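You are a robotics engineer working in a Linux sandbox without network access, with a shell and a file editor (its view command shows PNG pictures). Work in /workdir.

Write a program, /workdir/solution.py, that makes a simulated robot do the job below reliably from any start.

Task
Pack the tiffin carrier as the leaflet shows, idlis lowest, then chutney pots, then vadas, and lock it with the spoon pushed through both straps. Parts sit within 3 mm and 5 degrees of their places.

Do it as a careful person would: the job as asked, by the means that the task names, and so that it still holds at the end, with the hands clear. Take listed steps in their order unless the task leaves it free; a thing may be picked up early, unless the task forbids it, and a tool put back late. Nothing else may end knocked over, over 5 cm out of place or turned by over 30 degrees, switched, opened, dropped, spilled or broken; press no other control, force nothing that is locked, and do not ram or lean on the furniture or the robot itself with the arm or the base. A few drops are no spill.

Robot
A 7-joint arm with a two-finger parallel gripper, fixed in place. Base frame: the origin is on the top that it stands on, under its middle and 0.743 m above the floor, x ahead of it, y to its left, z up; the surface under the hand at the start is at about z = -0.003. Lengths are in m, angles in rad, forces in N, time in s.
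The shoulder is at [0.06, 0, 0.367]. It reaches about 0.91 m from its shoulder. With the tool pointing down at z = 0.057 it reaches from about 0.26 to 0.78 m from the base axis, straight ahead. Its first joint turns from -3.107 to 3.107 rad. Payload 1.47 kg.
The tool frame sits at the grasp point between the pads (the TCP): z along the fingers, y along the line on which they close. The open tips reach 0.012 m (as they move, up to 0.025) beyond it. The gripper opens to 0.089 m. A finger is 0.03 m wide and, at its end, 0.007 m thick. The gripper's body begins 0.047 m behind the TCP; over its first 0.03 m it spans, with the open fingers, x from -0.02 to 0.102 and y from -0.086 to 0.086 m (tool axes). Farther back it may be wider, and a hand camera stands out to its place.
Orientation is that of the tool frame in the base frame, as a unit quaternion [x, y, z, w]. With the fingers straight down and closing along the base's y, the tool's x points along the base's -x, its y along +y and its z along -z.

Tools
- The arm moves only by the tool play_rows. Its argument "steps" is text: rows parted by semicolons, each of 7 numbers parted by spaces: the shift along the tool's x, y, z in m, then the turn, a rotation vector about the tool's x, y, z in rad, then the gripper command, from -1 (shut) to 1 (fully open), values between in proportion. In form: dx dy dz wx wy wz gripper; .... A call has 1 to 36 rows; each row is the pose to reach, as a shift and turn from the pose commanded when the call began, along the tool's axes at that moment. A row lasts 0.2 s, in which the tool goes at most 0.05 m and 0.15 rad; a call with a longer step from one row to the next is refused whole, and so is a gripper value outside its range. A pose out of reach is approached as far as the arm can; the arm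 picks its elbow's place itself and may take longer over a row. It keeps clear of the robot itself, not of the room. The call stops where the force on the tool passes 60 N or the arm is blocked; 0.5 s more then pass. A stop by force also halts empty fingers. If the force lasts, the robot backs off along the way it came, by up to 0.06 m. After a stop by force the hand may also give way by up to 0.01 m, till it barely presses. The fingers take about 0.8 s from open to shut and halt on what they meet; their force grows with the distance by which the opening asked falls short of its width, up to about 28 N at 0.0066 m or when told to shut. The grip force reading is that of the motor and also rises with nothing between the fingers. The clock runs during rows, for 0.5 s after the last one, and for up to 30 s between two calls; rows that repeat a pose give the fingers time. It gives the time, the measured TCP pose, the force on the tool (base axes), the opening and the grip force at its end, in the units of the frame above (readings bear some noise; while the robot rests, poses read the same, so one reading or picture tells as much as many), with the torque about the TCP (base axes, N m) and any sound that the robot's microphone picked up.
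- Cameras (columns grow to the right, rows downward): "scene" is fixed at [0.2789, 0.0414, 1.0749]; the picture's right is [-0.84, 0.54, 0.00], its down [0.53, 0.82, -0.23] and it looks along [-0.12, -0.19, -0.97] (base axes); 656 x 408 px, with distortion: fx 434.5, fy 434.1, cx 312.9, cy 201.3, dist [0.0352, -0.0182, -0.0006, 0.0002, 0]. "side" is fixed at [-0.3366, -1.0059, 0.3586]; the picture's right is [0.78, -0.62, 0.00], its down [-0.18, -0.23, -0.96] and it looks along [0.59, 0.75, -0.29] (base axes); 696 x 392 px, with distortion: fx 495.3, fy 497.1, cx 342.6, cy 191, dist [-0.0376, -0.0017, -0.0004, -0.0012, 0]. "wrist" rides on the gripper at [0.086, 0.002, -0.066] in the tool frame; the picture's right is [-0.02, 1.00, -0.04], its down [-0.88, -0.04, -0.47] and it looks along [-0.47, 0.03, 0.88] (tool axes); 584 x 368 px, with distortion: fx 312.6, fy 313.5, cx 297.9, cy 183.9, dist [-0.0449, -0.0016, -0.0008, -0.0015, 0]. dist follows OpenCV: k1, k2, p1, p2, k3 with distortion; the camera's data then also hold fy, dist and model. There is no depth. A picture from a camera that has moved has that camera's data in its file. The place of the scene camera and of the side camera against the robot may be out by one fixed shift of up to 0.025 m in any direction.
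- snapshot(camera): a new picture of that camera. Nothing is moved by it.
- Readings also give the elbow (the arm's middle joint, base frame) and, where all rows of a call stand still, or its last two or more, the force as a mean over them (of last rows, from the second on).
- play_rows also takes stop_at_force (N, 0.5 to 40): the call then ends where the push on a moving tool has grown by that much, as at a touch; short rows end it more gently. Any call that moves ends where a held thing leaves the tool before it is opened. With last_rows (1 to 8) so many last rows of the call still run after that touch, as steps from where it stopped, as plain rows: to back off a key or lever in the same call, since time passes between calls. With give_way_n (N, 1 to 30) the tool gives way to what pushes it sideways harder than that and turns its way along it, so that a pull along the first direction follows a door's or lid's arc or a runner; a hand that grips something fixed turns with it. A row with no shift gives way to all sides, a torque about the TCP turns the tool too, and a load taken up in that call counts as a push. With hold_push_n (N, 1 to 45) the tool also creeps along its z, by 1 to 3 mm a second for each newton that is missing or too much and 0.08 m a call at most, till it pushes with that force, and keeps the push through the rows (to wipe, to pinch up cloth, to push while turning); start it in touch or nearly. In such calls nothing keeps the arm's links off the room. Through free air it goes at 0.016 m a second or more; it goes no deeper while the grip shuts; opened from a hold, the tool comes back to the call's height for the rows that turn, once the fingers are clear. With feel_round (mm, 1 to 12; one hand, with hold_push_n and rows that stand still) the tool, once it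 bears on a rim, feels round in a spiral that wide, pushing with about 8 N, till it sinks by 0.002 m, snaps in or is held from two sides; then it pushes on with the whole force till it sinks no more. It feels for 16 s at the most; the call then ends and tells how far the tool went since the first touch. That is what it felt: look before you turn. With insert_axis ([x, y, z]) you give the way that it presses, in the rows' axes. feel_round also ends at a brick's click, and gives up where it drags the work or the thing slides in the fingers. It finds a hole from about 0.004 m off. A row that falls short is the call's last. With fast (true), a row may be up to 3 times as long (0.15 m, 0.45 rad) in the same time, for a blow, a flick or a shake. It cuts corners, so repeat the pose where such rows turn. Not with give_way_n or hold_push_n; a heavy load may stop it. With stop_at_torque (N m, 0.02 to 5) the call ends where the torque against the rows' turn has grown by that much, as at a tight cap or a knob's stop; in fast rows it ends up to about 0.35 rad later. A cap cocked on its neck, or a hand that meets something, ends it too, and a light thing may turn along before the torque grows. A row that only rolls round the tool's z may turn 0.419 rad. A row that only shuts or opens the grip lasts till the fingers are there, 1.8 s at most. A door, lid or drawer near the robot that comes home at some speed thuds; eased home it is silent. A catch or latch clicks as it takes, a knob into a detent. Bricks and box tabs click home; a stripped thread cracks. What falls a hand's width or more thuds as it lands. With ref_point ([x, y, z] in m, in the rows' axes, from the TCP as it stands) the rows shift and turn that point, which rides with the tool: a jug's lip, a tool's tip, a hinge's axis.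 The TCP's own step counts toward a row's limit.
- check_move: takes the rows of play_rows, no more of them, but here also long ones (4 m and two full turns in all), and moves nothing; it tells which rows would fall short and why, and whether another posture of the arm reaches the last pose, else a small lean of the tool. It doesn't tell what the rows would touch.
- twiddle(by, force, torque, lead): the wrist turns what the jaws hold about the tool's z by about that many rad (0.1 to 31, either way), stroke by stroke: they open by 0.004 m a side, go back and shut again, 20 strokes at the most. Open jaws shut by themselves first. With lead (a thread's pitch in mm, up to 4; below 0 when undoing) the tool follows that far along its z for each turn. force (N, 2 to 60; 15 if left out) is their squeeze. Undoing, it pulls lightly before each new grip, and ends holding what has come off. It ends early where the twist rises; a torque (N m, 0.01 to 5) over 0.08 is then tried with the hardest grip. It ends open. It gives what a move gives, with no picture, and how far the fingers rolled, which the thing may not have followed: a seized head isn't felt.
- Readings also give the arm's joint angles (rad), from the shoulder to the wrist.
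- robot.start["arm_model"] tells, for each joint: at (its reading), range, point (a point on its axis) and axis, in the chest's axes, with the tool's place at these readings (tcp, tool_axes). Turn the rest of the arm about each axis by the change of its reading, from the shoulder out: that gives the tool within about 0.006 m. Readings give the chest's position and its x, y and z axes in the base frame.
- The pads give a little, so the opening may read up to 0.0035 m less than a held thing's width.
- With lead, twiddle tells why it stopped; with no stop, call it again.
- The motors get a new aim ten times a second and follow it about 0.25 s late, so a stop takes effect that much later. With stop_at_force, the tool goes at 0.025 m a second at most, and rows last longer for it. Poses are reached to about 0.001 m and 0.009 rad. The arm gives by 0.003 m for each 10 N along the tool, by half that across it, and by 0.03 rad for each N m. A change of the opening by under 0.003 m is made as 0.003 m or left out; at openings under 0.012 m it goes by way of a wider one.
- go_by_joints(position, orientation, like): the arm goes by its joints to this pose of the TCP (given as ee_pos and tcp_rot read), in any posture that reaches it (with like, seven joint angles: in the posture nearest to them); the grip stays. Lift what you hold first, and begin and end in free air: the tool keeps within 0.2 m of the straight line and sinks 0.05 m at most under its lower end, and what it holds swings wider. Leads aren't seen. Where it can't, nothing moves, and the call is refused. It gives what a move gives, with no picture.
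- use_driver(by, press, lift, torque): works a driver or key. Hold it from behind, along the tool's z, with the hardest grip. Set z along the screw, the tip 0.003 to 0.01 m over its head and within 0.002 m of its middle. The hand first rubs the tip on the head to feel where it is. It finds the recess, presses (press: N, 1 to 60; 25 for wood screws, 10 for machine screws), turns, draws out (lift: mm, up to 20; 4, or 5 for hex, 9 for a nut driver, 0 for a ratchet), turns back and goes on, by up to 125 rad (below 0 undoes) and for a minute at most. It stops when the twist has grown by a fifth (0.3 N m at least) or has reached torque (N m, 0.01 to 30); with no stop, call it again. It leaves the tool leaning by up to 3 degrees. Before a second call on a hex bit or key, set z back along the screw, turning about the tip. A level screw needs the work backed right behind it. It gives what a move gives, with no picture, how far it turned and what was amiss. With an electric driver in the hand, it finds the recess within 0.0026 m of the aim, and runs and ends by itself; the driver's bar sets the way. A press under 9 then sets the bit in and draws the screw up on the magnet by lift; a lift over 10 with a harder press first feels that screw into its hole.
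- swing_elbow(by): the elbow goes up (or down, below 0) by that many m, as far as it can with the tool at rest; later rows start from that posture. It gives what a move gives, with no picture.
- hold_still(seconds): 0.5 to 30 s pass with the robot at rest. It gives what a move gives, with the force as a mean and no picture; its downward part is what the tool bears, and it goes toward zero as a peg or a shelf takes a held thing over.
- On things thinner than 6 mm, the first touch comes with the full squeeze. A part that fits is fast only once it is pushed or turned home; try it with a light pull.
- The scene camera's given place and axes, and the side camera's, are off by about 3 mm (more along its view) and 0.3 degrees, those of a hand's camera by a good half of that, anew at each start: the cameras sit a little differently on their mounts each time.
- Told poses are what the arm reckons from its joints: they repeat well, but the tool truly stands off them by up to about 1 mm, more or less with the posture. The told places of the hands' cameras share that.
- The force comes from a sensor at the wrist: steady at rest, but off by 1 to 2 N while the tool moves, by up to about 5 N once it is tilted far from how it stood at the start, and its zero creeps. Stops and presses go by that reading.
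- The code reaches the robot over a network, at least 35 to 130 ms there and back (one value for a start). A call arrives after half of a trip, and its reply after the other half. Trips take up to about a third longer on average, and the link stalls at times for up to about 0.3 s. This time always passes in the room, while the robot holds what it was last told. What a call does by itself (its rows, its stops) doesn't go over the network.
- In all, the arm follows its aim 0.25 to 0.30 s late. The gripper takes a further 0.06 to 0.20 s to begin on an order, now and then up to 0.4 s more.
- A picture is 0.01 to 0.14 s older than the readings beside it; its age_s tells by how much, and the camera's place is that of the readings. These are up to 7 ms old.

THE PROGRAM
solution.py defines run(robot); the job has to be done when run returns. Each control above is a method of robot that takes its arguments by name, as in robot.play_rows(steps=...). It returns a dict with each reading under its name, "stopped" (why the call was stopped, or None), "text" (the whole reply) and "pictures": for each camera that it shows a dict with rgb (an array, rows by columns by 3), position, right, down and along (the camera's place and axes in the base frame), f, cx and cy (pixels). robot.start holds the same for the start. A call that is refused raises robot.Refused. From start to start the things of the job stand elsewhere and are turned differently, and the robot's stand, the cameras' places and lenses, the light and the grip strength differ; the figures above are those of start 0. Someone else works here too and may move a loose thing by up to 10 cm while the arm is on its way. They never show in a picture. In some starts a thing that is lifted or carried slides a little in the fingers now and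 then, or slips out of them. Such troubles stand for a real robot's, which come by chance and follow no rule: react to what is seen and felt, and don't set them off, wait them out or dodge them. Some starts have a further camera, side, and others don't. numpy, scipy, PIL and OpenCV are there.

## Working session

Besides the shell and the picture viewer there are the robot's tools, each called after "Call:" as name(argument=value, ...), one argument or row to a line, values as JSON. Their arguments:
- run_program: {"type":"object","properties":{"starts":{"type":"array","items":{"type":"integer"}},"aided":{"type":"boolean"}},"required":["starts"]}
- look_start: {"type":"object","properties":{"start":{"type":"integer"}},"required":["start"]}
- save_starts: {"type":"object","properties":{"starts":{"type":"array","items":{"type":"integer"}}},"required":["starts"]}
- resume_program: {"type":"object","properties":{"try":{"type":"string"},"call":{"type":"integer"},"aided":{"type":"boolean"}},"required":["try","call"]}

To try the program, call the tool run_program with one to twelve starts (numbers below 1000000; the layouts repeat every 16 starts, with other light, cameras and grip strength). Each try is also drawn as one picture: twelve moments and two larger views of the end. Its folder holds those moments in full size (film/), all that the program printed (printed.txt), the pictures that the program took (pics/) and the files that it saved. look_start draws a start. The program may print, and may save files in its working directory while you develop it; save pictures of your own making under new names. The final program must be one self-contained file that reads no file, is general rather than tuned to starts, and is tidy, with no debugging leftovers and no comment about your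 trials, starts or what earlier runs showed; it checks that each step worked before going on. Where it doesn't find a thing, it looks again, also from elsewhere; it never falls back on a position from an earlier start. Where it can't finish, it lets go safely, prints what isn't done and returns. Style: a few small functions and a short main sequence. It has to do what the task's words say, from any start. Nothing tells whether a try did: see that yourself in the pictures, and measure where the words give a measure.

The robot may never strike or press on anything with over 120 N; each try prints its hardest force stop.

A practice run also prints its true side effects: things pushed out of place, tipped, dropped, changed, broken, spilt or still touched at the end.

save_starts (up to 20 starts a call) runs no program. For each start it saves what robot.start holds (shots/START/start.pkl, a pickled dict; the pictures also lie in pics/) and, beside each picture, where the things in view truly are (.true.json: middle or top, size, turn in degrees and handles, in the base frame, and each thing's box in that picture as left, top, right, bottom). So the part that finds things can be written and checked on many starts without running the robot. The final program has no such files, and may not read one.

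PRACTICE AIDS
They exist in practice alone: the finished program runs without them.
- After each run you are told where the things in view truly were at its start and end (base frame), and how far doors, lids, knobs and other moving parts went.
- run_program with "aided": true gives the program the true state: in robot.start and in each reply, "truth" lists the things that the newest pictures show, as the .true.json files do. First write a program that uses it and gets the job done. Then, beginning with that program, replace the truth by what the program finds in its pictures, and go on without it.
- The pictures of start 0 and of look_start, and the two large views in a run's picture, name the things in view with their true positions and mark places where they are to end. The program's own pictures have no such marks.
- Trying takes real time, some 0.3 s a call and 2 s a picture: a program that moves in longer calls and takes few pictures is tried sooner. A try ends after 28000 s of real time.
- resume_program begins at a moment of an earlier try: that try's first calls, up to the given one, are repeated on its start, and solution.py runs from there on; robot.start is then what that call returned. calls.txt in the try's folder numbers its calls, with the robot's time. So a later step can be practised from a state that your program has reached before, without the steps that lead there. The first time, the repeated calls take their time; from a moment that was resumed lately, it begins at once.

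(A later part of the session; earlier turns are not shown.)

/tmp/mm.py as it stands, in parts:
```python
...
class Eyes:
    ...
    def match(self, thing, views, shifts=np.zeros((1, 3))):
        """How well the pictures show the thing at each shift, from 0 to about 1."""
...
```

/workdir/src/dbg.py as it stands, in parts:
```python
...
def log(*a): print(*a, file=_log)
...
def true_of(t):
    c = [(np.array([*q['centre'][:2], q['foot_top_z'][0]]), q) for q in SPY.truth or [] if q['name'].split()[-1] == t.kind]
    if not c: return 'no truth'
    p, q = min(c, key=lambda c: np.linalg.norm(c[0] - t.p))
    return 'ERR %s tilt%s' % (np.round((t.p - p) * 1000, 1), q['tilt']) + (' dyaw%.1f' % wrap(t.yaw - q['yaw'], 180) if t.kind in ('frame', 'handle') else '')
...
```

Call:
run_program(
  starts=[22,23,27,30,32,34,36,41,47,33],
  aided=true,
)

```text
start 22: the program ran to its end; ended at 1333 s after 952 calls; force stops 0; side effects: none; picture: runs/046_start22/film.png
truly, at the start (base frame, m): tiffin frame middle [0.3, -0.345, 0.079], turned -178.0 degrees; tiffin tin middle [0.336, -0.131, 0.02], turned 166.0 degrees; tiffin tin middle [0.195, -0.128, 0.02], turned -32.0 degrees; tiffin tin middle [0.339, 0.004, 0.02], turned -179.0 degrees; tiffin lid middle [0.208, 0.013, 0.011], turned 134.0 degrees; idli middle [0.331, -0.537, 0.008], turned 56.0 degrees; idli middle [0.339, -0.59, 0.008], turned 79.0 degrees; idli middle [0.197, -0.616, 0.008], turned 86.0 degrees; idli middle [0.213, -0.537, 0.008], turned 161.0 degrees; chutney pot middle [0.282, -0.617, 0.012], turned 33.0 degrees; chutney pot middle [0.337, -0.663, 0.012], turned -26.0 degrees; chutney pot middle [0.359, -0.717, 0.012], turned -155.0 degrees; vada middle [0.369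, -0.457, 0.004], turned -111.0 degrees; vada middle [0.2, -0.725, 0.008], turned 109.0 degrees; vada middle [0.275, -0.682, 0.008], turned 161.0 degrees; tiffin handle middle [-0.008, -0.66, 0.018], turned -82.0 degrees
truly, at the end (base frame, m): tiffin frame middle [0.3, -0.345, 0.079], turned -178.0 degrees; tiffin tin middle [0.299, -0.346, 0.059], turned 148.0 degrees; tiffin tin middle [0.3, -0.346, 0.097], turned 50.0 degrees; tiffin tin middle [0.3, -0.346, 0.02], turned 142.0 degrees; tiffin lid middle [0.3, -0.346, 0.128], turned -39.0 degrees; idli middle [0.277, -0.324, 0.013], turned -62.0 degrees; idli middle [0.322, -0.322, 0.013], turned -179.0 degrees; idli middle [0.323, -0.368, 0.013], turned 143.0 degrees; idli middle [0.278, -0.369, 0.013], turned 89.0 degrees; chutney pot middle [0.327, -0.359, 0.057], turned 84.0 degrees; chutney pot middle [0.299, -0.315, 0.057], turned -49.0 degrees; chutney pot middle [0.274, -0.362, 0.057], turned 143.0 degrees; vada middle [0.299, -0.316, 0.091], turned -79.0 degrees; vada middle [0.274, -0.362, 0.091], turned 45.0 degrees; vada middle [0.326, -0.36, 0.091], turned -146.0 degrees; tiffin handle middle [0.3, -0.345, 0.165], turned 2.0 degrees
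Starting over with the vada: the vada is not between the fingers

start 23: the program ran to its end; ended at 1482 s after 1020 calls; force stops 0; side effects: none; picture: runs/046_start23/film.png
truly, at the start (base frame, m): tiffin frame middle [0.495, -0.213, 0.08], turned -164.0 degrees; tiffin tin middle [0.825, -0.075, 0.022], turned -11.0 degrees; tiffin tin middle [0.693, -0.097, 0.022], turned -73.0 degrees; tiffin tin middle [0.847, -0.224, 0.022], turned -32.0 degrees; tiffin lid middle [0.695, -0.23, 0.013], turned -137.0 degrees; idli middle [0.415, -0.355, 0.005], turned 1.0 degrees; idli middle [0.218, -0.244, 0.009], turned -106.0 degrees; idli middle [0.189, -0.375, 0.009], turned -142.0 degrees; idli middle [0.302, -0.22, 0.009], turned 1.0 degrees; chutney pot middle [0.27, -0.357, 0.014], turned -86.0 degrees; chutney pot middle [0.278, -0.287, 0.014], turned -123.0 degrees; chutney pot middle [0.2, -0.296, 0.014], turned 93.0 degrees; vada middle [0.114, -0.372, 0.009], turned -114.0 degrees; vada middle [0.129, -0.231, 0.009], turned -100.0 degrees; vada middle [0.134, -0.291, 0.009], turned 11.0 degrees; tiffin handle middle [0.205, -0.177, 0.023], turned 3.0 degrees
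truly, at the end (base frame, m): tiffin frame middle [0.495, -0.213, 0.08], turned -164.0 degrees; tiffin tin middle [0.497, -0.212, 0.06], turned -94.0 degrees; tiffin tin middle [0.495, -0.213, 0.021], turned -86.0 degrees; tiffin tin middle [0.495, -0.212, 0.099], turned -65.0 degrees; tiffin lid middle [0.496, -0.212, 0.129], turned -140.0 degrees; idli middle [0.479, -0.241, 0.015], turned -88.0 degrees; idli middle [0.511, -0.184, 0.015], turned -9.0 degrees; idli middle [0.523, -0.229, 0.015], turned -79.0 degrees; idli middle [0.468, -0.197, 0.015], turned -147.0 degrees; chutney pot middle [0.475, -0.234, 0.058], turned -165.0 degrees; chutney pot middle [0.526, -0.219, 0.058], turned -71.0 degrees; chutney pot middle [0.488, -0.183, 0.058], turned 84.0 degrees; vada middle [0.487, -0.184, 0.092], turned 172.0 degrees; vada middle [0.475, -0.235, 0.092], turned 71.0 degrees; vada middle [0.524, -0.22, 0.092], turned 150.0 degrees; tiffin handle middle [0.496, -0.212, 0.166], turned 16.0 degrees
Starting over with the vada: the vada is not where it was

start 27: the program ran to its end; ended at 1817 s after 1265 calls; force stops 0; side effects: none; picture: runs/046_start27/film.png
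truly, at the start (base frame, m): tiffin frame middle [0.295, 0.092, 0.085], turned 140.0 degrees; tiffin tin middle [0.359, 0.344, 0.024], turned -1.0 degrees; tiffin tin middle [0.21, 0.348, 0.024], turned 171.0 degrees; tiffin tin middle [0.362, 0.497, 0.024], turned 74.0 degrees; tiffin lid middle [0.207, 0.499, 0.015], turned -85.0 degrees; idli middle [0.258, -0.305, 0.011], turned -105.0 degrees; idli middle [0.383, -0.184, 0.011], turned 110.0 degrees; idli middle [0.266, -0.134, 0.011], turned -64.0 degrees; idli middle [0.407, -0.243, 0.011], turned -98.0 degrees; chutney pot middle [0.406, -0.117, 0.016], turned 121.0 degrees; chutney pot middle [0.258, -0.21, 0.016], turned 79.0 degrees; chutney pot middle [0.386, -0.318, 0.016], turned 112.0 degrees; vada middle [0.321, -0.15, 0.011], turned -13.0 degrees; vada middle [0.329, -0.212, 0.011], turned 119.0 degrees; vada middle [0.324, -0.273, 0.011], turned 158.0 degrees; tiffin handle middle [0.206, -0.208, 0.026], turned 88.0 degrees
truly, at the end (base frame, m): tiffin frame middle [0.295, 0.092, 0.085], turned 140.0 degrees; tiffin tin middle [0.295, 0.093, 0.024], turned -82.0 degrees; tiffin tin middle [0.295, 0.092, 0.064], turned 70.0 degrees; tiffin tin middle [0.295, 0.093, 0.105], turned 24.0 degrees; tiffin lid middle [0.295, 0.092, 0.136], turned -129.0 degrees; idli middle [0.328, 0.096, 0.017], turned -65.0 degrees; idli middle [0.298, 0.06, 0.017], turned 44.0 degrees; idli middle [0.262, 0.091, 0.017], turned -18.0 degrees; idli middle [0.293, 0.126, 0.017], turned 37.0 degrees; chutney pot middle [0.284, 0.122, 0.062], turned -100.0 degrees; chutney pot middle [0.274, 0.069, 0.062], turned 171.0 degrees; chutney pot middle [0.325, 0.088, 0.062], turned 133.0 degrees; vada middle [0.275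, 0.07, 0.098], turned 67.0 degrees; vada middle [0.326, 0.088, 0.098], turned 144.0 degrees; vada middle [0.285, 0.122, 0.098], turned -38.0 degrees; tiffin handle middle [0.295, 0.092, 0.175], turned 140.0 degrees
Starting over with the spoon: the way is out of reach

start 30: the program ran to its end; ended at 2400 s after 1722 calls; force stops 0; side effects: none; picture: runs/046_start30/film.png
truly, at the start (base frame, m): tiffin frame middle [0.414, 0.197, 0.076], turned -111.0 degrees; tiffin tin middle [0.608, 0.541, 0.019], turned -80.0 degrees; tiffin tin middle [0.655, 0.32, 0.019], turned -59.0 degrees; tiffin tin middle [0.735, 0.442, 0.019], turned 1.0 degrees; tiffin lid middle [0.512, 0.41, 0.01], turned -69.0 degrees; idli middle [0.554, 0.094, 0.002], turned -164.0 degrees; idli middle [0.433, -0.082, 0.006], turned -21.0 degrees; idli middle [0.331, -0.165, 0.006], turned -34.0 degrees; idli middle [0.328, 0.009, 0.006], turned -106.0 degrees; chutney pot middle [0.355, -0.219, 0.011], turned 151.0 degrees; chutney pot middle [0.25, -0.153, 0.011], turned -169.0 degrees; chutney pot middle [0.359, -0.109, 0.011], turned -119.0 degrees; vada middle [0.481, 0.036, 0.002], turned 171.0 degrees; vada middle [0.399, -0.167, 0.006], turned -40.0 degrees; vada middle [0.289, -0.084, 0.006], turned 66.0 degrees; tiffin handle middle [0.244, -0.051, 0.02], turned 65.0 degrees
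truly, at the end (base frame, m): tiffin frame middle [0.5, 0.213, 0.076], turned -116.0 degrees; tiffin tin middle [0.5, 0.212, 0.056], turned -163.0 degrees; tiffin tin middle [0.499, 0.212, 0.018], turned -53.0 degrees; tiffin tin middle [0.5, 0.213, 0.095], turned -9.0 degrees; tiffin lid middle [0.499, 0.213, 0.124], turned -70.0 degrees; idli middle [0.51, 0.181, 0.012], turned 107.0 degrees; idli middle [0.527, 0.223, 0.012], turned -86.0 degrees; idli middle [0.487, 0.24, 0.012], turned 70.0 degrees; idli middle [0.469, 0.199, 0.012], turned -141.0 degrees; chutney pot middle [0.524, 0.229, 0.055], turned -128.0 degrees; chutney pot middle [0.474, 0.223, 0.055], turned 27.0 degrees; chutney pot middle [0.504, 0.183, 0.055], turned 172.0 degrees; vada middle [0.502, 0.18, 0.088], turned 74.0 degrees; vada middle [0.525, 0.227, 0.088], turned 29.0 degrees; vada middle [0.473, 0.223, 0.088], turned 63.0 degrees; tiffin handle middle [0.5, 0.214, 0.161], turned -116.0 degrees
Starting over with the idli: the idli slipped out of the fingers
Starting over with the idli: the idli slipped out of the fingers
Starting over with the idli: the idli is not between the fingers
Starting over with the idli: the idli slipped out of the fingers
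Starting over with the spoon: it slipped out of the fingers
Starting over with the spoon: the spoon is not between the fingers
Starting over with the spoon: the spoon is not between the fingers
Starting over with the spoon: the spoon is not between the fingers
Starting over with the spoon: the spoon is not between the fingers
Starting over with the spoon: the spoon is not between the fingers
Starting over with the spoon: the spoon is not between the fingers
Starting over with the spoon: the spoon is not between the fingers
Stopped, as the spoon does not get into place. Not packed: spoon

start 32: the program ran to its end; ended at 1584 s after 1121 calls; force stops 0; side effects: none; picture: runs/046_start32/film.png
truly, at the start (base frame, m): tiffin frame middle [0.207, -0.243, 0.09], turned 92.0 degrees; tiffin tin middle [0.211, -0.036, 0.025], turned 81.0 degrees; tiffin tin middle [0.359, -0.068, 0.025], turned 123.0 degrees; tiffin tin middle [0.236, 0.112, 0.025], turned 77.0 degrees; tiffin lid middle [0.391, 0.086, 0.016], turned -177.0 degrees; idli middle [0.349, -0.362, 0.007], turned 166.0 degrees; idli middle [0.176, -0.411, 0.012], turned -160.0 degrees; idli middle [0.126, -0.527, 0.012], turned -76.0 degrees; idli middle [0.274, -0.607, 0.012], turned -150.0 degrees; chutney pot middle [0.299, -0.531, 0.017], turned -64.0 degrees; chutney pot middle [0.236, -0.675, 0.017], turned -174.0 degrees; chutney pot middle [0.17, -0.63, 0.017], turned -138.0 degrees; vada middle [0.242, -0.453, 0.012], turned 174.0 degrees; vada middle [0.215, -0.548, 0.012], turned 16.0 degrees; vada middle [0.104, -0.608, 0.012], turned 32.0 degrees; tiffin handle middle [0.084, -0.494, 0.027], turned 67.0 degrees
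truly, at the end (base frame, m): tiffin frame middle [0.207, -0.243, 0.09], turned 92.0 degrees; tiffin tin middle [0.207, -0.243, 0.111], turned 83.0 degrees; tiffin tin middle [0.208, -0.243, 0.026], turned 75.0 degrees; tiffin tin middle [0.208, -0.243, 0.068], turned -101.0 degrees; tiffin lid middle [0.207, -0.242, 0.145], turned 115.0 degrees; idli middle [0.234, -0.266, 0.018], turned 167.0 degrees; idli middle [0.184, -0.269, 0.018], turned 166.0 degrees; idli middle [0.182, -0.217, 0.018], turned -60.0 degrees; idli middle [0.232, -0.216, 0.018], turned -43.0 degrees; chutney pot middle [0.223, -0.213, 0.066], turned 78.0 degrees; chutney pot middle [0.225, -0.27, 0.066], turned -172.0 degrees; chutney pot middle [0.175, -0.243, 0.066], turned -58.0 degrees; vada middle [0.174, -0.243, 0.104], turned -115.0 degrees; vada middle [0.225, -0.271, 0.104], turned 26.0 degrees; vada middle [0.224, -0.213, 0.104], turned -176.0 degrees; tiffin handle middle [0.208, -0.243, 0.186], turned 92.0 degrees
Starting over with the spoon: it slipped out of the fingers
Starting over with the spoon: the spoon is not where it was
Starting over with the spoon: the spoon is not between the fingers
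Stopped, as the spoon is not to be found. Not packed: spoon

start 34: the program ran to its end; ended at 1724 s after 1289 calls; force stops 0; side effects: none; picture: runs/046_start34/film.png
truly, at the start (base frame, m): tiffin frame middle [0.315, -0.267, 0.092], turned 104.0 degrees; tiffin tin middle [0.229, 0.056, 0.028], turned -62.0 degrees; tiffin tin middle [0.408, -0.076, 0.028], turned -132.0 degrees; tiffin tin middle [0.376, 0.063, 0.028], turned -75.0 degrees; tiffin lid middle [0.242, -0.087, 0.018], turned 130.0 degrees; idli middle [0.466, -0.363, 0.015], turned -125.0 degrees; idli middle [0.522, -0.436, 0.015], turned -130.0 degrees; idli middle [0.531, -0.502, 0.015], turned -10.0 degrees; idli middle [0.583, -0.536, 0.015], turned -160.0 degrees; chutney pot middle [0.469, -0.498, 0.02], turned -10.0 degrees; chutney pot middle [0.367, -0.514, 0.02], turned 51.0 degrees; chutney pot middle [0.425, -0.424, 0.02], turned 104.0 degrees; vada middle [0.336, -0.444, 0.015], turned 136.0 degrees; vada middle [0.408, -0.594, 0.015], turned -164.0 degrees; vada middle [0.499, -0.555, 0.015], turned 173.0 degrees; tiffin handle middle [0.257, -0.653, 0.026], turned -93.0 degrees
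truly, at the end (base frame, m): tiffin frame middle [0.242, -0.291, 0.092], turned 104.0 degrees; tiffin tin middle [0.243, -0.292, 0.113], turned -39.0 degrees; tiffin tin middle [0.243, -0.292, 0.028], turned -179.0 degrees; tiffin tin middle [0.242, -0.291, 0.071], turned -141.0 degrees; tiffin lid middle [0.242, -0.291, 0.146], turned 114.0 degrees; idli middle [0.211, -0.273, 0.021], turned -93.0 degrees; idli middle [0.26, -0.261, 0.021], turned -41.0 degrees; idli middle [0.224, -0.321, 0.021], turned 3.0 degrees; idli middle [0.272, -0.31, 0.021], turned 170.0 degrees; chutney pot middle [0.265, -0.315, 0.069], turned -20.0 degrees; chutney pot middle [0.21, -0.3, 0.069], turned 125.0 degrees; chutney pot middle [0.252, -0.26, 0.069], turned -117.0 degrees; vada middle [0.211, -0.3, 0.106], turned -149.0 degrees; vada middle [0.266, -0.316, 0.106], turned -156.0 degrees; vada middle [0.252, -0.26, 0.106], turned -63.0 degrees; tiffin handle middle [0.242, -0.292, 0.187], turned -76.0 degrees

start 36: the program ran to its end; ended at 1582 s after 1112 calls; force stops 0; side effects: none; picture: runs/046_start36/film.png
truly, at the start (base frame, m): tiffin frame middle [0.365, -0.23, 0.079], turned 37.0 degrees; tiffin tin middle [0.359, 0.023, 0.019], turned 73.0 degrees; tiffin tin middle [0.222, 0.004, 0.019], turned 7.0 degrees; tiffin tin middle [0.341, 0.155, 0.019], turned -83.0 degrees; tiffin lid middle [0.204, 0.136, 0.01], turned 125.0 degrees; idli middle [0.463, -0.586, 0.006], turned -28.0 degrees; idli middle [0.379, -0.392, 0.006], turned -90.0 degrees; idli middle [0.477, -0.504, 0.006], turned -144.0 degrees; idli middle [0.329, -0.471, 0.006], turned 117.0 degrees; chutney pot middle [0.39, -0.563, 0.011], turned 156.0 degrees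; chutney pot middle [0.466, -0.43, 0.011], turned -61.0 degrees; chutney pot middle [0.399, -0.472, 0.011], turned -91.0 degrees; vada middle [0.431, -0.373, 0.006], turned -12.0 degrees; vada middle [0.329, -0.588, 0.006], turned -151.0 degrees; vada middle [0.321, -0.412, 0.006], turned -30.0 degrees; tiffin handle middle [0.272, -0.5, 0.02], turned -83.0 degrees
truly, at the end (base frame, m): tiffin frame middle [0.365, -0.23, 0.079], turned 37.0 degrees; tiffin tin middle [0.365, -0.23, 0.058], turned 59.0 degrees; tiffin tin middle [0.366, -0.23, 0.098], turned -55.0 degrees; tiffin tin middle [0.364, -0.229, 0.019], turned -117.0 degrees; tiffin lid middle [0.364, -0.23, 0.129], turned 61.0 degrees; idli middle [0.369, -0.197, 0.012], turned 118.0 degrees; idli middle [0.332, -0.226, 0.012], turned 36.0 degrees; idli middle [0.397, -0.235, 0.012], turned -132.0 degrees; idli middle [0.36, -0.261, 0.012], turned 69.0 degrees; chutney pot middle [0.352, -0.258, 0.056], turned 97.0 degrees; chutney pot middle [0.346, -0.205, 0.056], turned -70.0 degrees; chutney pot middle [0.395, -0.226, 0.056], turned -25.0 degrees; vada middle [0.347, -0.206, 0.091], turned 14.0 degrees; vada middle [0.354, -0.258, 0.091], turned 154.0 degrees; vada middle [0.396, -0.226, 0.091], turned 42.0 degrees; tiffin handle middle [0.365, -0.229, 0.167], turned 36.0 degrees

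start 41: the program ran to its end; ended at 1805 s after 1290 calls; force stops 0; side effects: none; picture: runs/046_start41/film.png
truly, at the start (base frame, m): tiffin frame middle [0.343, -0.365, 0.081], turned 130.0 degrees; tiffin tin middle [0.253, -0.614, 0.025], turned -70.0 degrees; tiffin tin middle [0.422, -0.743, 0.025], turned 160.0 degrees; tiffin tin middle [0.418, -0.602, 0.025], turned 132.0 degrees; tiffin lid middle [0.292, -0.758, 0.017], turned 60.0 degrees; idli middle [0.313, -0.068, 0.013], turned -102.0 degrees; idli middle [0.358, 0.014, 0.013], turned 68.0 degrees; idli middle [0.43, -0.114, 0.013], turned -106.0 degrees; idli middle [0.432, -0.179, 0.013], turned 152.0 degrees; chutney pot middle [0.444, -0.061, 0.017], turned -46.0 degrees; chutney pot middle [0.456, 0.009, 0.017], turned 38.0 degrees; chutney pot middle [0.29, -0.169, 0.017], turned -154.0 degrees; vada middle [0.346, -0.162, 0.013], turned 69.0 degrees; vada middle [0.368, -0.073, 0.013], turned -106.0 degrees; vada middle [0.294, 0.006, 0.013], turned -153.0 degrees; tiffin handle middle [0.13, -0.638, 0.022], turned 91.0 degrees
truly, at the end (base frame, m): tiffin frame middle [0.341, -0.359, 0.081], turned 132.0 degrees; tiffin tin middle [0.342, -0.358, 0.025], turned -48.0 degrees; tiffin tin middle [0.341, -0.358, 0.099], turned -138.0 degrees; tiffin tin middle [0.341, -0.359, 0.062], turned 145.0 degrees; tiffin lid middle [0.341, -0.359, 0.127], turned 88.0 degrees; idli middle [0.311, -0.357, 0.018], turned 6.0 degrees; idli middle [0.342, -0.327, 0.018], turned 140.0 degrees; idli middle [0.372, -0.36, 0.018], turned -133.0 degrees; idli middle [0.34, -0.388, 0.018], turned 154.0 degrees; chutney pot middle [0.368, -0.367, 0.06], turned -63.0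 degrees; chutney pot middle [0.334, -0.33, 0.06], turned 140.0 degrees; chutney pot middle [0.319, -0.379, 0.06], turned -147.0 degrees; vada middle [0.334, -0.331, 0.092], turned 101.0 degrees; vada middle [0.368, -0.366, 0.092], turned -113.0 degrees; vada middle [0.319, -0.378, 0.092], turned -112.0 degrees; tiffin handle middle [0.342, -0.36, 0.163], turned 132.0 degrees

start 47: the program ran to its end; ended at 1734 s after 1230 calls; force stops 0; side effects: none; picture: runs/046_start47/film.png
truly, at the start (base frame, m): tiffin frame middle [0.337, -0.283, 0.072], turned -82.0 degrees; tiffin tin middle [0.218, 0.048, 0.016], turned 15.0 degrees; tiffin tin middle [0.367, -0.072, 0.016], turned -157.0 degrees; tiffin tin middle [0.372, 0.065, 0.016], turned 14.0 degrees; tiffin lid middle [0.218, -0.088, 0.008], turned 125.0 degrees; idli middle [0.484, -0.278, 0.0], turned 172.0 degrees; idli middle [0.398, -0.529, 0.004], turned 120.0 degrees; idli middle [0.537, -0.543, 0.004], turned -134.0 degrees; idli middle [0.468, -0.614, 0.004], turned -142.0 degrees; chutney pot middle [0.46, -0.539, 0.008], turned -89.0 degrees; chutney pot middle [0.521, -0.616, 0.008], turned -35.0 degrees; chutney pot middle [0.41, -0.624, 0.008], turned 65.0 degrees; vada middle [0.46, -0.43, 0.004], turned -141.0 degrees; vada middle [0.393, -0.466, 0.004], turned -140.0 degrees; vada middle [0.504, -0.485, 0.004], turned 108.0 degrees; tiffin handle middle [0.342, -0.554, 0.017], turned 90.0 degrees
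truly, at the end (base frame, m): tiffin frame middle [0.265, -0.24, 0.072], turned -105.0 degrees; tiffin tin middle [0.266, -0.24, 0.09], turned -30.0 degrees; tiffin tin middle [0.266, -0.239, 0.016], turned 139.0 degrees; tiffin tin middle [0.265, -0.239, 0.053], turned -73.0 degrees; tiffin lid middle [0.266, -0.24, 0.119], turned 85.0 degrees; idli middle [0.281, -0.266, 0.009], turned 131.0 degrees; idli middle [0.292, -0.224, 0.009], turned 148.0 degrees; idli middle [0.238, -0.255, 0.009], turned 103.0 degrees; idli middle [0.25, -0.212, 0.009], turned 57.0 degrees; chutney pot middle [0.293, -0.247, 0.051], turned 130.0 degrees; chutney pot middle [0.258, -0.212, 0.051], turned 144.0 degrees; chutney pot middle [0.245, -0.259, 0.051], turned -1.0 degrees; vada middle [0.293, -0.248, 0.084], turned 94.0 degrees; vada middle [0.258, -0.213, 0.084], turned -171.0 degrees; vada middle [0.245, -0.261, 0.084], turned 29.0 degrees; tiffin handle middle [0.266, -0.241, 0.155], turned 75.0 degrees
Not done: the spoon sits 3 mm from its place

start 33: the program ran to its end; ended at 1583 s after 1103 calls; force stops 0; side effects: none; picture: runs/046_start33/film.png
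truly, at the start (base frame, m): tiffin frame middle [0.334, -0.259, 0.076], turned -5.0 degrees; tiffin tin middle [0.37, -0.448, 0.019], turned -136.0 degrees; tiffin tin middle [0.203, -0.617, 0.019], turned -42.0 degrees; tiffin tin middle [0.339, -0.594, 0.019], turned -38.0 degrees; tiffin lid middle [0.2, -0.474, 0.011], turned 67.0 degrees; idli middle [0.29, 0.081, 0.006], turned -177.0 degrees; idli middle [0.275, -0.051, 0.006], turned 174.0 degrees; idli middle [0.423, -0.034, 0.006], turned -45.0 degrees; idli middle [0.414, -0.11, 0.006], turned 72.0 degrees; chutney pot middle [0.328, -0.095, 0.011], turned 73.0 degrees; chutney pot middle [0.359, -0.019, 0.011], turned -125.0 degrees; chutney pot middle [0.4, 0.02, 0.011], turned -38.0 degrees; vada middle [0.358, 0.085, 0.006], turned 170.0 degrees; vada middle [0.291, 0.02, 0.006], turned 2.0 degrees; vada middle [0.434, 0.086, 0.006], turned 26.0 degrees; tiffin handle middle [0.053, -0.477, 0.016], turned 75.0 degrees
truly, at the end (base frame, m): tiffin frame middle [0.334, -0.258, 0.076], turned -6.0 degrees; tiffin tin middle [0.334, -0.26, 0.056], turned -121.0 degrees; tiffin tin middle [0.334, -0.259, 0.094], turned -9.0 degrees; tiffin tin middle [0.333, -0.259, 0.019], turned -17.0 degrees; tiffin lid middle [0.334, -0.26, 0.123], turned 91.0 degrees; idli middle [0.309, -0.279, 0.012], turned 127.0 degrees; idli middle [0.353, -0.283, 0.012], turned -86.0 degrees; idli middle [0.358, -0.239, 0.012], turned 15.0 degrees; idli middle [0.314, -0.235, 0.012], turned -85.0 degrees; chutney pot middle [0.337, -0.229, 0.054], turned 47.0 degrees; chutney pot middle [0.358, -0.276, 0.054], turned -178.0 degrees; chutney pot middle [0.307, -0.271, 0.054], turned 145.0 degrees; vada middle [0.308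, -0.271, 0.087], turned -50.0 degrees; vada middle [0.357, -0.276, 0.087], turned -174.0 degrees; vada middle [0.337, -0.23, 0.087], turned 60.0 degrees; tiffin handle middle [0.334, -0.259, 0.159], turned 175.0 degrees
```

```bash
cd /workdir; ./fin 046; ./rs 046; cat /tmp/s0.txt /tmp/s1.txt | cut -d' ' -f1,2,3 | tr '\n' ';'
```

```text
22: t1.0 i0.8 i1.3 i0.4 i0.8 t1.5 p1.3 p0.6 p0.2 t1.0 v1.4 v1.2 v1.1 l1.3 h0.7
23: t0.1 i1.0 i1.0 i1.5 i1.3 t2.3 p1.0 p2.3 p1.8 t1.3 v1.1 v0.6 v0.7 l1.6 h1.6
27: t1.0 i1.1 i1.3 i1.9 i1.1 t0.3 p1.6 p0.8 p1.3 t1.1 v1.5 v1.1 v1.9 l0.3 h0.6
30: t1.4 i2.4 i2.9 i4.0 i4.1 t1.0 p2.1 p1.1 p3.1 t0.8 v3.5 v2.7 v3.1 l1.0 h1.1
32: t1.0 i1.6 i1.6 i2.1 i1.1 t1.1 p1.3 p1.0 p1.7 t0.3 v0.6 v1.7 v1.2 l1.1 h1.2
33: t1.6 i1.6 i1.0 i0.6 i1.3 t2.0 p1.2 p0.9 p0.2 t1.0 v1.4 v1.1 v1.1 l2.0 h1.0
34: t1.6 i1.0 i0.1 i1.1 i0.1 t0.0 p0.5 p1.1 p1.1 t1.4 v1.9 v1.1 v1.4 l0.1 h1.0
36: t1.4 i1.4 i0.6 i0.9 i0.9 t0.5 p1.1 p0.7 p0.9 t1.0 v1.0 v0.6 v0.7 l1.1 h1.0
41: t1.4 i0.8 i1.6 i0.7 i1.6 t0.2 p1.0 p1.4 p1.1 t1.0 v1.9 v1.1 v0.8 l0.8 h1.4
47: t1.4 i1.6 i1.0 i1.2 i1.1 t1.1 p0.7 p1.6 p0.7 t1.2 v1.1 v0.8 v0.6 l1.1 h1.5
22: t0.6/1.0 i0.5/0.8 i0.6/1.3 i0.3/0.5 i0.5/0.9 t1.1/1.5 p0.4/1.3 p0.5/0.6 p0.4/0.3 t1.1/1.0 ! v1.0/1.3 v0.9/2.0 v0.6/1.9 l0.7/1.0 h1.3/0.2 s3.9
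23: t0.6/0.1 i0.4/0.7 i1.0/0.7 i0.9/1.3 i0.9/1.1 t1.2/1.1 p0.3/0.9 p1.1/2.1 p0.8/1.9 ~ t2.4/3.0 > t0.4/0.9 ! v0.6/0.9 v0.3/0.3 > v0.5/0.3 l0.4/1.0 h0.9/1.4 s1.9 > s0.6
27: t0.8/1.0 i0.4/0.1 i1.3/1.3 i1.0/1.9 i0.3/1.1 ~ t2.4/2.0 > t2.3/2.0 > t2.3/2.3 > t0.5/0.3 ~ p1.6/1.6 p0.4/0.8 p1.1/1.0 t1.5/1.5 > t1.3/1.5 v0.5/1.7 v0.8/0.9 v0.9/1.9 ~ l2.1/2.3 > l0.5/0.3 h0.6/0.1 ! ~ s4.7 > s3.5 > s2.2
30: t0.5/1.0 i1.0/0.7 ! ! ! ! i1.1/1.0 i1.7/2.4 i0.3/0.8 > i0.3/0.8 > i0.1/0.8 t1.5/1.0 > t0.6/0.0 p0.5/0.9 p0.1/0.4 p1.4/1.4 ~ t1.4/1.2 > t1.1/1.8 v1.7/2.0 v0.9/3.2 > v0.8/3.5 v1.3/2.4 l1.8/1.6 > l0.4/0.7 h0.7/1.4 ! ! ! ! ! ! ! !
32: ~ t0.6/1.0 i1.4/1.7 i0.7/1.7 i1.3/1.4 i1.8/2.5 > i0.9/1.3 t2.2/2.2 > t1.2/1.0 p0.9/0.6 p0.4/1.7 p0.9/1.7 ~ t1.7/1.4 > t0.9/0.2 v0.7/1.5 v1.4/2.6 v0.2/1.1 l1.9/2.1 > l0.6/0.5 ~ h0.9/1.2 ! ! !
33: ~ t0.5/0.2 i0.5/1.3 i0.5/1.6 i0.6/0.6 > i0.1/0.6 t1.7/2.1 > t1.4/1.1 p0.1/0.8 ~ p0.4/0.3 p0.5/0.5 t1.5/2.0 > t0.6/0.2 v0.6/0.8 v0.2/0.3 > v0.2/0.5 l1.1/1.4 ~ h0.3/1.0 s1.2
34: t1.1/1.0 > i1.1/2.3 i0.6/0.6 i1.8/2.8 > i1.6/1.2 i0.4/1.2 t2.2/2.3 > t0.5/1.1 p0.2/0.5 p1.0/1.1 p0.5/1.1 t0.9/1.0 v1.0/1.5 v0.2/0.5 v0.7/1.1 l2.8/3.2 > l0.3/0.1 h1.0/1.0 ~ s5.5 > s1.3
36: t0.6/1.4 i2.2/2.2 > i0.5/0.6 i0.8/0.6 i1.7/1.5 > i0.6/0.9 i1.1/1.8 t1.9/2.1 > t0.7/0.5 p1.0/1.1 p0.9/0.7 p0.4/0.9 ~ t0.6/0.0 v0.5/0.8 v0.1/0.5 v0.5/0.7 l1.7/2.0 > l1.0/1.5 h1.0/1.0 s4.3 > s5.2 > s0.9
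41: t1.1/1.2 i1.1/0.7 i0.7/0.7 i1.3/0.8 i1.1/0.8 t0.6/1.2 p0.3/0.9 p0.2/0.4 p0.9/0.6 ~ ~ t1.9/2.1 > t0.6/1.3 v0.6/0.9 v0.3/0.4 v0.9/0.6 l2.7/3.3 > l0.2/0.8 h0.9/1.2 ~ s5.1 > s1.7
47: t1.1/1.6 > > i0.7/0.7 i1.3/0.7 i0.5/0.8 i0.6/0.7 t0.5/1.0 p0.0/0.7 p0.5/1.5 p0.5/0.8 ~ t0.7/0.2 v0.7/0.8 v0.8/0.3 v0.7/0.6 l1.1/0.5 h0.8/1.5 s6.4 > s4.5 > s3.9 > s6.4 > s3.4
0 g0.91 e1.2;2 g1.00 e1.7;4 g1.03 e1.4;7 g0.97 e1.2;9 g0.93 e2.1;11 g0.96 e1.2;13 g0.98 e4.5;15 g1.00 e1.2;17 g1.08 e1.3;19 g1.00 e1.4;24 g0.91 e1.9;26 g1.06 e1.6;31 g0.95 e1.0;53 g1.00 e1.9;1 g1.02 e2.3;3 g0.90 e1.3;6 g0.85 e1.7;8 g1.04 e0.8;10 g0.99 e1.3;12 g0.93 e1.8;14 g1.06 e1.0;16 g0.98 e1.3;18 g0.85 e2.5;20 g0.91 e1.7;23 g0.91 e1.8;25 g1.05 e2.3;27 g0.95 e1.5;30 g0.90 e1.0;32 g0.94 e1.2;34 g0.99 e1.6;37 g1.00 e0.7;47 g0.93 e1.1;
```

```bash
cd /workdir && for s in 22 23 27 33 34 36 41 47; do echo "== $s $(grep '^track frame' runs/046_start$s/log.txt | tail -1 | sed -E 's/.*\] (y\S+).*/\1/')"; grep -E "^(DROOP|PUSH|RESULT spoon|NUDGE spoon|NUDGEFAIL)" runs/046_start$s/log.txt | sed -E 's/ +/ /g; s/PUSH //; s/\[ ?-?0\. /[/; s/RESULT spoon seen/\n  R/; s/NUDGE spoon.*/>/' | tr '\n' ';' | sed 's/;  R/\n  R/g'; echo; done
```

```text
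== 22 y-178.5
DROOP -0.9;110 0.0 [-0.21 -0.08];80 0.0 [-0.17 -0.18];55 0.0 [-0.25 -0.19];40 0.0 [-0.05 -0.15];32 0.0 [-0.08 -0.02];26 0.0 [-0.19 0.01];0 0.0 [0.1 -0.19];
  R [ 0.8 0.2 -3.8] 3.9 ;
== 23 y-163.8
DROOP 4.0;110 0.0 [0.34 -0.17];80 0.0 [0.28 -0.03];55 0.0 [0.31 0.01];40 0.0 [0.15 -0.17];32 0.0 [0.51 -0.17];26 0.0 [0.27 -0.33];0 0.0 [0.35 -0.05];
  R [-1.6 -1. 0.1] 1.9 ;>;
  R [0.1 0.6] 0.6 ;
== 27 y-40.0
DROOP -12.4;110 0.0 [-0.18 -0.05];80 0.0 [-0.31 0.06];55 0.0 [-0.09 0.11];40 0.0 [-0.05 -0.09];32 0.0 [-0.16 0.13];26 0.0 [-0.21 0.04];0 0.0 [0.09 0.13];
  R [-4.2 2.1 -0.5] 4.7 ;>;
  R [ 0.2 -1.9 -2.9] 3.5 ;>;
  R [-0.3 0.3 -2.1] 2.2 ;
== 33 y173.6
DROOP -3.4;110 0.0 [0.23 -0.13];80 0.0 [-0.34 -0.1 ];55 0.0 [-0.1 -0.17];40 0.0 [-0.15 -0. ];32 0.0 [0.06 -0.05];26 0.0 [0.05 -0.24];0 0.0 [-0.51 -0.07];
  R [-1.1 -0.5 -0.3] 1.2 ;
== 34 y-75.5
DROOP -3.0;110 0.0 [0.73 -0.47];80 0.0 [0.56 0.27];55 0.0 [0.2 0.1];40 0.0 [0.56 0.13];32 2.6 [-1.45 0.38];26 6.4 [-1.15 0.51];DROOP -1.5;110 0.0 [0.15 -0.17];80 0.0 [-0.01 -0.28];55 0.0 [0.21 -0.31];40 0.0 [0.3 -0.48];32 0.0 [0.41 -0.43];26 0.5 [-0.56 0.08];0 0.0 [0.81 -0.44];
  R [ 2. -4.9 -1.5] 5.5 ;>;
  R [ 0.1 0.5 -1.2] 1.3 ;
== 36 y-144.2
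DROOP -0.7;110 0.0 [0.01 -0.03];80 0.0 [0. -0.16];55 0.0 [0.02 -0.02];40 0.0 [0.07 0.07];32 0.0 [0. 0.03];26 0.0 [0.05 -0.05];0 0.0 [0.09 -0.06];
  R [-1.6 -1.9 -3.5] 4.3 ;>;
  R [-1.9 -1.4 -4.6] 5.2 ;>;
  R [-0.5 -0.6 -0.5] 0.9 ;
== 41 y-47.8
DROOP 0.3;110 0.0 [-0.21 -0.03];80 0.0 [-0.38 -0.03];55 0.0 [-0.05 -0.05];40 0.0 [-0.06 -0.02];32 0.0 [-0.11 0.04];26 0.9 [-0.01 0.09];0 20.8 [0.04 -0.02];DROOP 3.9;110 0.0 [-0.18 -0.13];80 0.0 [-0.1 -0.11];55 0.0 [0.01 -0.06];40 0.0 [-0.1 -0.16];32 0.0 [-0.12 -0.27];26 0.0 [-0.15 -0.26];0 14.0 [-0.08 0.15];DROOP 3.2;110 0.0 [-0.13 -0.15];80 0.0 [-0.17 -0.24];55 0.0 [0. -0.96];40 0.0 [-0.28 -0.02];32 0.0 [-0.29 -0.1 ];26 0.0 [-0.28 -0.24];0 10.5 [-0.1 -0.12];DROOP 4.2;110 0.0 [-0.07 -0.01];80 0.0 [0.06 0.01];55 0.0 [0.03 0. ];40 0.0 [0.12 -0.01];32 0.0 [-0.06 0.02];26 0.0 [0.04 0.01];0 0.0 [-0.02 0.06];
  R [ 2.2 -4.5 -0.7] 5.1 ;>;
  R [-1. 1.1 0.9] 1.7 ;
== 47 y74.5
DROOP -3.0;110 0.0 [-0.09 -0.07];80 0.0 [-0.09 -0.12];55 0.0 [0.08 -0.32];40 0.0 [-0.11 -0.05];32 0.0 [0.01 -0.32];26 0.0 [-0.21 -0.21];0 0.0 [-0.03 -0.13];
  R [-1. -3. -5.5] 6.4 ;>;
  R [-0.5 -4.2 1.4] 4.5 ;>;
  R [-0.5 -3.6 1.2] 3.9 ;>;
  R [-0.7 -2.1 -6. ] 6.4 ;>;
  R [-0.4 -3.2 1.2] 3.4 ;
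```

```bash
cd /workdir && n=$(grep -n "PLAN spoon" runs/046_start41/log.txt | head -1 | cut -d: -f1); tail -n +$n runs/046_start41/log.txt | grep -E "^(PLAN|SAVING|DROOP|PUSH [02]|SLID|track spoon|LOST spoon|track frame.*\+1|find_again|shows)|snap|stop_at=1.6.*as much" | sed -E 's/ +/ /g; s/no truth//; s/ q \[.*//; s/\[ /[/g' | cut -c1-150
```

```text
PLAN spoon[233.3 17.4 3.1] y86.4 t0.0 s0.57 c50.7 [-0.0033 0. 0.0107 33. 0.0315] [180. 0.0035 180. 0. ]
SAVING 50.7 1.3
 #903 snap s096
track spoon[233.4 18. 3.1] y86.3 t0.0 s0.52 by [0.1 0.6 0. ]  was0.51 +0
 #907 snap s097
track spoon[233.3 18.2 3.1] y86.3 t0.0 s0.44 by [-0.1 0.3 0. ]  was0.43 +0
 #912 snap s098
track spoon[233.3 18.4 3.1] y86.3 t0.0 s0.45 by [0.6 0.1 0. ]  was0.28 +0
 #929 snap s099
 #933 snap s100
 #937 snap s101
find_again [spoon[349.5 -8.4 -0.6] y85.3 t0.0 s0.63, spoon[349.5 -8.4 -0.7] y85.3 t0.0 s0.63]
PLAN spoon[349.5 -8.4 -0.7] y85.3 t0.0 s0.45 c1.3 [-0.0012 0. 0.0086 12. 0.0315] [180. 0.014 180. 0. ]
SAVING 1.3 1.3
 #943 snap s102
track spoon[349.5 -7.9 -0.7] y85.2 t0.0 s0.65 by [0. 0.5 0. ]  was0.64 +0
 #947 snap s103
track spoon[349.6 -7.9 -0.7] y85.2 t0.0 s0.64 by [0.1 -0.1 0. ]  was0.62 +0
 #952 snap s104
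track spoon[349.8 -8. -0.7] y85.2 t0.0 s0.54 by [0.4 -0.1 0. ]  was0.46 +0
 #959 snap s105
track spoon[402.1 -435.4 204.1] y-49.8 t0.6 s0.46 by [-2.6 3.4 -6.7]  was0.20 +0
SLID 0.26 
shows 0.14 ERR [0. 0.2 -0.9] tilt0 dyaw0.0
 #964 snap s106
track frame[344.1 -366.5 -0.9] y-49.9 t0.0 s0.36 by [0.1 0.3 -0. ] ERR [0.1 0.5 -0.9] tilt0 dyaw0.1 was0.34 +16
 #969 snap s107
track spoon[404.1 -433.2 203.9] y-48.8 t0.5 s0.46 by [0.4 0. -0. ]  was0.40 +0
shows 0.16 ERR [1.2 1.5 -0.9] tilt0 dyaw0.8
DROOP 0.3
 #1019 play 4 stop_at=1.6 t1447 [422.6 -457. 176.9] y129.8 l11.7 r-0.2 F [0.2, -0.6, 0.1] M [0.09, 0.05, 0.03] g30.4/23.9
PUSH 26 0.9 [0. -0.01 0.09]
 #1021 play 12 stop_at=1.6 t1449 [421.4 -455.7 176.9] y129.8 l11.6 r-0.1 F [0.4, -0.4, -0.3] M [0.08, 0.05, 0.01] g30.4/24.2
 #1022 play 11 stop_at=1.6 t1450 [420.9 -455.2 176.9] y129.8 l11.6 r-0.1 F [0.5, -0.6, -0.2] M [0.1, 0.08, 0.02] g30.4/24.0
PUSH 0 20.8 [0. 0.04 -0.02]
 #1030 snap s108
track frame[346.5 -364.6 -0.9] y-47.6 t0.0 s0.36 by [1.2 0.9 -0. ] ERR [1.5 1.4 -0.9] tilt0 dyaw1.4 was0.23 +16
 #1035 snap s109
track spoon[406.6 -430.6 202.9] y-47.4 t0.3 s0.48 by [-0.8 -0.8 -0.3]  was0.23 +0
shows 0.15 ERR [1.5 1.4 -0.9] tilt0 dyaw1.4
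 #1040 snap s110
track frame[346.5 -364.6 -0.9] y-47.8 t0.0 s0.38 by [0. 0. -0.] ERR [1.5 1.4 -0.9] tilt0 dyaw1.2 was0.36 +16
 #1045 snap s111
track spoon[407.4 -431.6 204.6] y-47.8 t0.6 s0.47 by [-0.9 -1.2 0.2]  was0.23 +0
shows 0.14 ERR [1.5 1.4 -0.9] tilt0 dyaw1.2
DROOP 3.9
PUSH 26 0.0 [-0. -0.15 -0.26]
 #1087 play 13 stop_at=1.6 t1542 [420.6 -449.2 176. ] y131.4 l10.4 r0.4 F [0.1, -0.5, 0.3] M [0.09, 0.04, 0.02] g30.4/23.7
 #1088 play 8 stop_at=1.6 t1542 [420.2 -448.1 176.6] y131.4 l10.4 r0.4 F [0.2, -0.3, 0.2] M [0.08, 0.06, 0.02] g30.4/24.3
PUSH 0 14.0 [-0. -0.08 0.15]
 #1096 snap s112
track frame[346. -361.7 -0.9] y-46.7 t0.0 s0.38 by [-0.5 2.9 -0. ] ERR [1. 1.3 -0.9] tilt0 dyaw1.3 was0.19 +16
 #1101 snap s113
track spoon[405.3 -429.1 204.4] y-47.8 t1.5 s0.51 by [-0.9 -1.2 0.2]  was0.24 +0
shows 0.16 ERR [-0.1 0.5 -0.9] tilt0 dyaw0.2
 #1106 snap s114
track frame[344.8 -362.4 -0.9] y-47.7 t0.0 s0.37 by [-0.1 0.1 -0. ] ERR [-0.2 0.6 -0.9] tilt0 dyaw0.3 was0.37 +16
 #1111 snap s115
track spoon[405.6 -429.5 204.6] y-47.4 t1.5 s0.49 by [-1. -0.8 0.2]  was0.22 +0
shows 0.14 ERR [-0.2 0.6 -0.9] tilt0 dyaw0.3
DROOP 3.2
PUSH 26 0.0 [-0. -0.28 -0.24]
 #1159 play 13 stop_at=1.6 t1640 [417.2 -444.8 176.8] y131.4 l8.9 r0.3 F [-0.1, -0.4, 0.1] M [0.11, 0.03, 0.04] g30.4/23.7
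 #1160 play 6 stop_at=1.6 t1641 [416.8 -444.1 176.6] y131.4 l9.1 r0.3 F [0.3, -0.4, 0.0] M [0.1, 0.09, 0.02] g30.4/23.3
PUSH 0 10.5 [-0. -0.1 -0.12]
 #1168 snap s116
track frame[341.5 -358.5 -0.9] y-47.9 t0.0 s0.39 by [-3.3 4. -0. ] ERR [0.5 0.5 -0.9] tilt0 dyaw0.1 was0.21 +16
 #1173 snap s117
track spoon[403.6 -425.6 204.9] y-47.7 t2.8 s0.47 by [-0.1 -2.2 -0.6]  was0.10 +0
shows 0.18 ERR [0.5 0.6 -0.9] tilt0 dyaw0.2
 #1178 snap s118
track frame[341.4 -358.5 -0.9] y-47.9 t0.0 s0.37 by [-0.1 -0.1 -0. ] ERR [0.4 0.5 -0.9] tilt0 dyaw0.1 was0.37 +16
 #1183 snap s119
track spoon[402.8 -426.5 204.9] y-48.0 t2.8 s0.44 by [-0.4 -1.8 -0.8]  was0.12 +0
shows 0.17 ERR [0.4 0.5 -0.9] tilt0 dyaw0.1
DROOP 4.2
PUSH 26 0.0 [-0. 0.04 0.01]
PUSH 0 0.0 [-0. -0.02 0.06]
 #1237 snap s120
track frame[341.1 -358.6 -0.9] y-47.9 t0.0 s0.34 by [-0.3 -0.1 -0. ] ERR [0.1 0.4 -0.9] tilt0 dyaw0.1 was0.32 +16
 #1243 snap s121
track spoon[407.2 -433.9 135.3] y-48.5 t0.0 s0.40 by [2.6 -4.8 -0.7]  was0.02 +0
 #1281 snap s122
track frame[341.3 -358.7 -0.9] y-47.8 t0.0 s0.34 by [0.2 -0.1 -0. ] ERR [0.3 0.3 -0.9] tilt0 dyaw0.2 was0.33 +16
 #1287 snap s123
track spoon[404.3 -428.2 136.9] y-48.3 t0.0 s0.36 by [-1.8 3.4 0.9]  was0.15 +0
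```

```bash
cd /workdir && cat > t45.py <<'EOF'
# frame-only refinements that changed much: gain in score and change of error
import re,glob,sys,numpy as np
pat=re.compile(r'(track|LOST) frame\[([^]]*)\] y(\S+) t\S+ s(\S+) by \[([^]]*)\] ERR \[([^]]*)\] tilt\d+ dyaw(\S+) was(\S+) \+(\d+)')
R=[]
for d in sorted(sum([glob.glob(f'runs/{a}*') for a in sys.argv[1:]],[])):
    prev=None
    for l in open(d+'/log.txt'):
        if ' snap ' in l: k=l.split()[-1]
        g=pat.match(l)
        if not g: continue
        e=np.array(g[6].split(),float)[:2]; err=np.hypot(*e)+abs(float(g[7]))*1.15; cur=(int(g[9]),err,np.array(g[2].split(),float),float(g[3]))
        if g[9]=='0' and g[1]=='track' and prev:
            ch=np.linalg.norm(cur[2]-prev[2])+abs(cur[3]-prev[3])*1.15
            R.append((d[-7:],k,prev[0],ch,prev[1],err,float(g[8]),float(g[4])))
        prev=cur
print(len(R))
for r in R:
    if r[3]>.9: print('%s %s n%d ch%.1f e%.1f>%.1f s%.2f>%.2f'%r,'BAD' if r[5]>r[4]+.5 else 'good' if r[5]<r[4]-.5 else '')
EOF
python3 t45.py 041 046 | sed 's/start//' | sort -k3,3V | awk '{printf "%s | ", $0; if(NR%2==0)print ""}'
```

```text
452 | 24 s034 n4 ch1.8 e2.3>1.0 s0.23>0.26 good | 
25 s093 n14 ch0.9 e1.8>2.4 s0.26>0.29 BAD | 26 s093 n14 ch2.2 e1.9>1.0 s0.16>0.26 good | 
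36 s090 n14 ch1.0 e1.4>1.5 s0.31>0.31  | 16 s124 n15 ch2.0 e0.9>2.4 s0.22>0.24 BAD | 
19 s116 n15 ch1.6 e1.2>1.7 s0.25>0.26 BAD | 22 s098 n15 ch2.2 e0.6>2.3 s0.24>0.26 BAD | 
33 s094 n15 ch1.2 e0.5>1.5 s0.27>0.29 BAD | 36 s095 n15 ch1.1 e1.6>2.1 s0.24>0.27 BAD | 
24 s104 n16 ch1.0 e0.6>1.2 s0.17>0.20 BAD | 34 s106 n16 ch1.6 e1.2>1.4 s0.23>0.24  | 
41 s106 n16 ch2.3 e0.6>2.8 s0.18>0.20 BAD | 41 s112 n16 ch2.6 e3.1>0.7 s0.24>0.20 good | 
```

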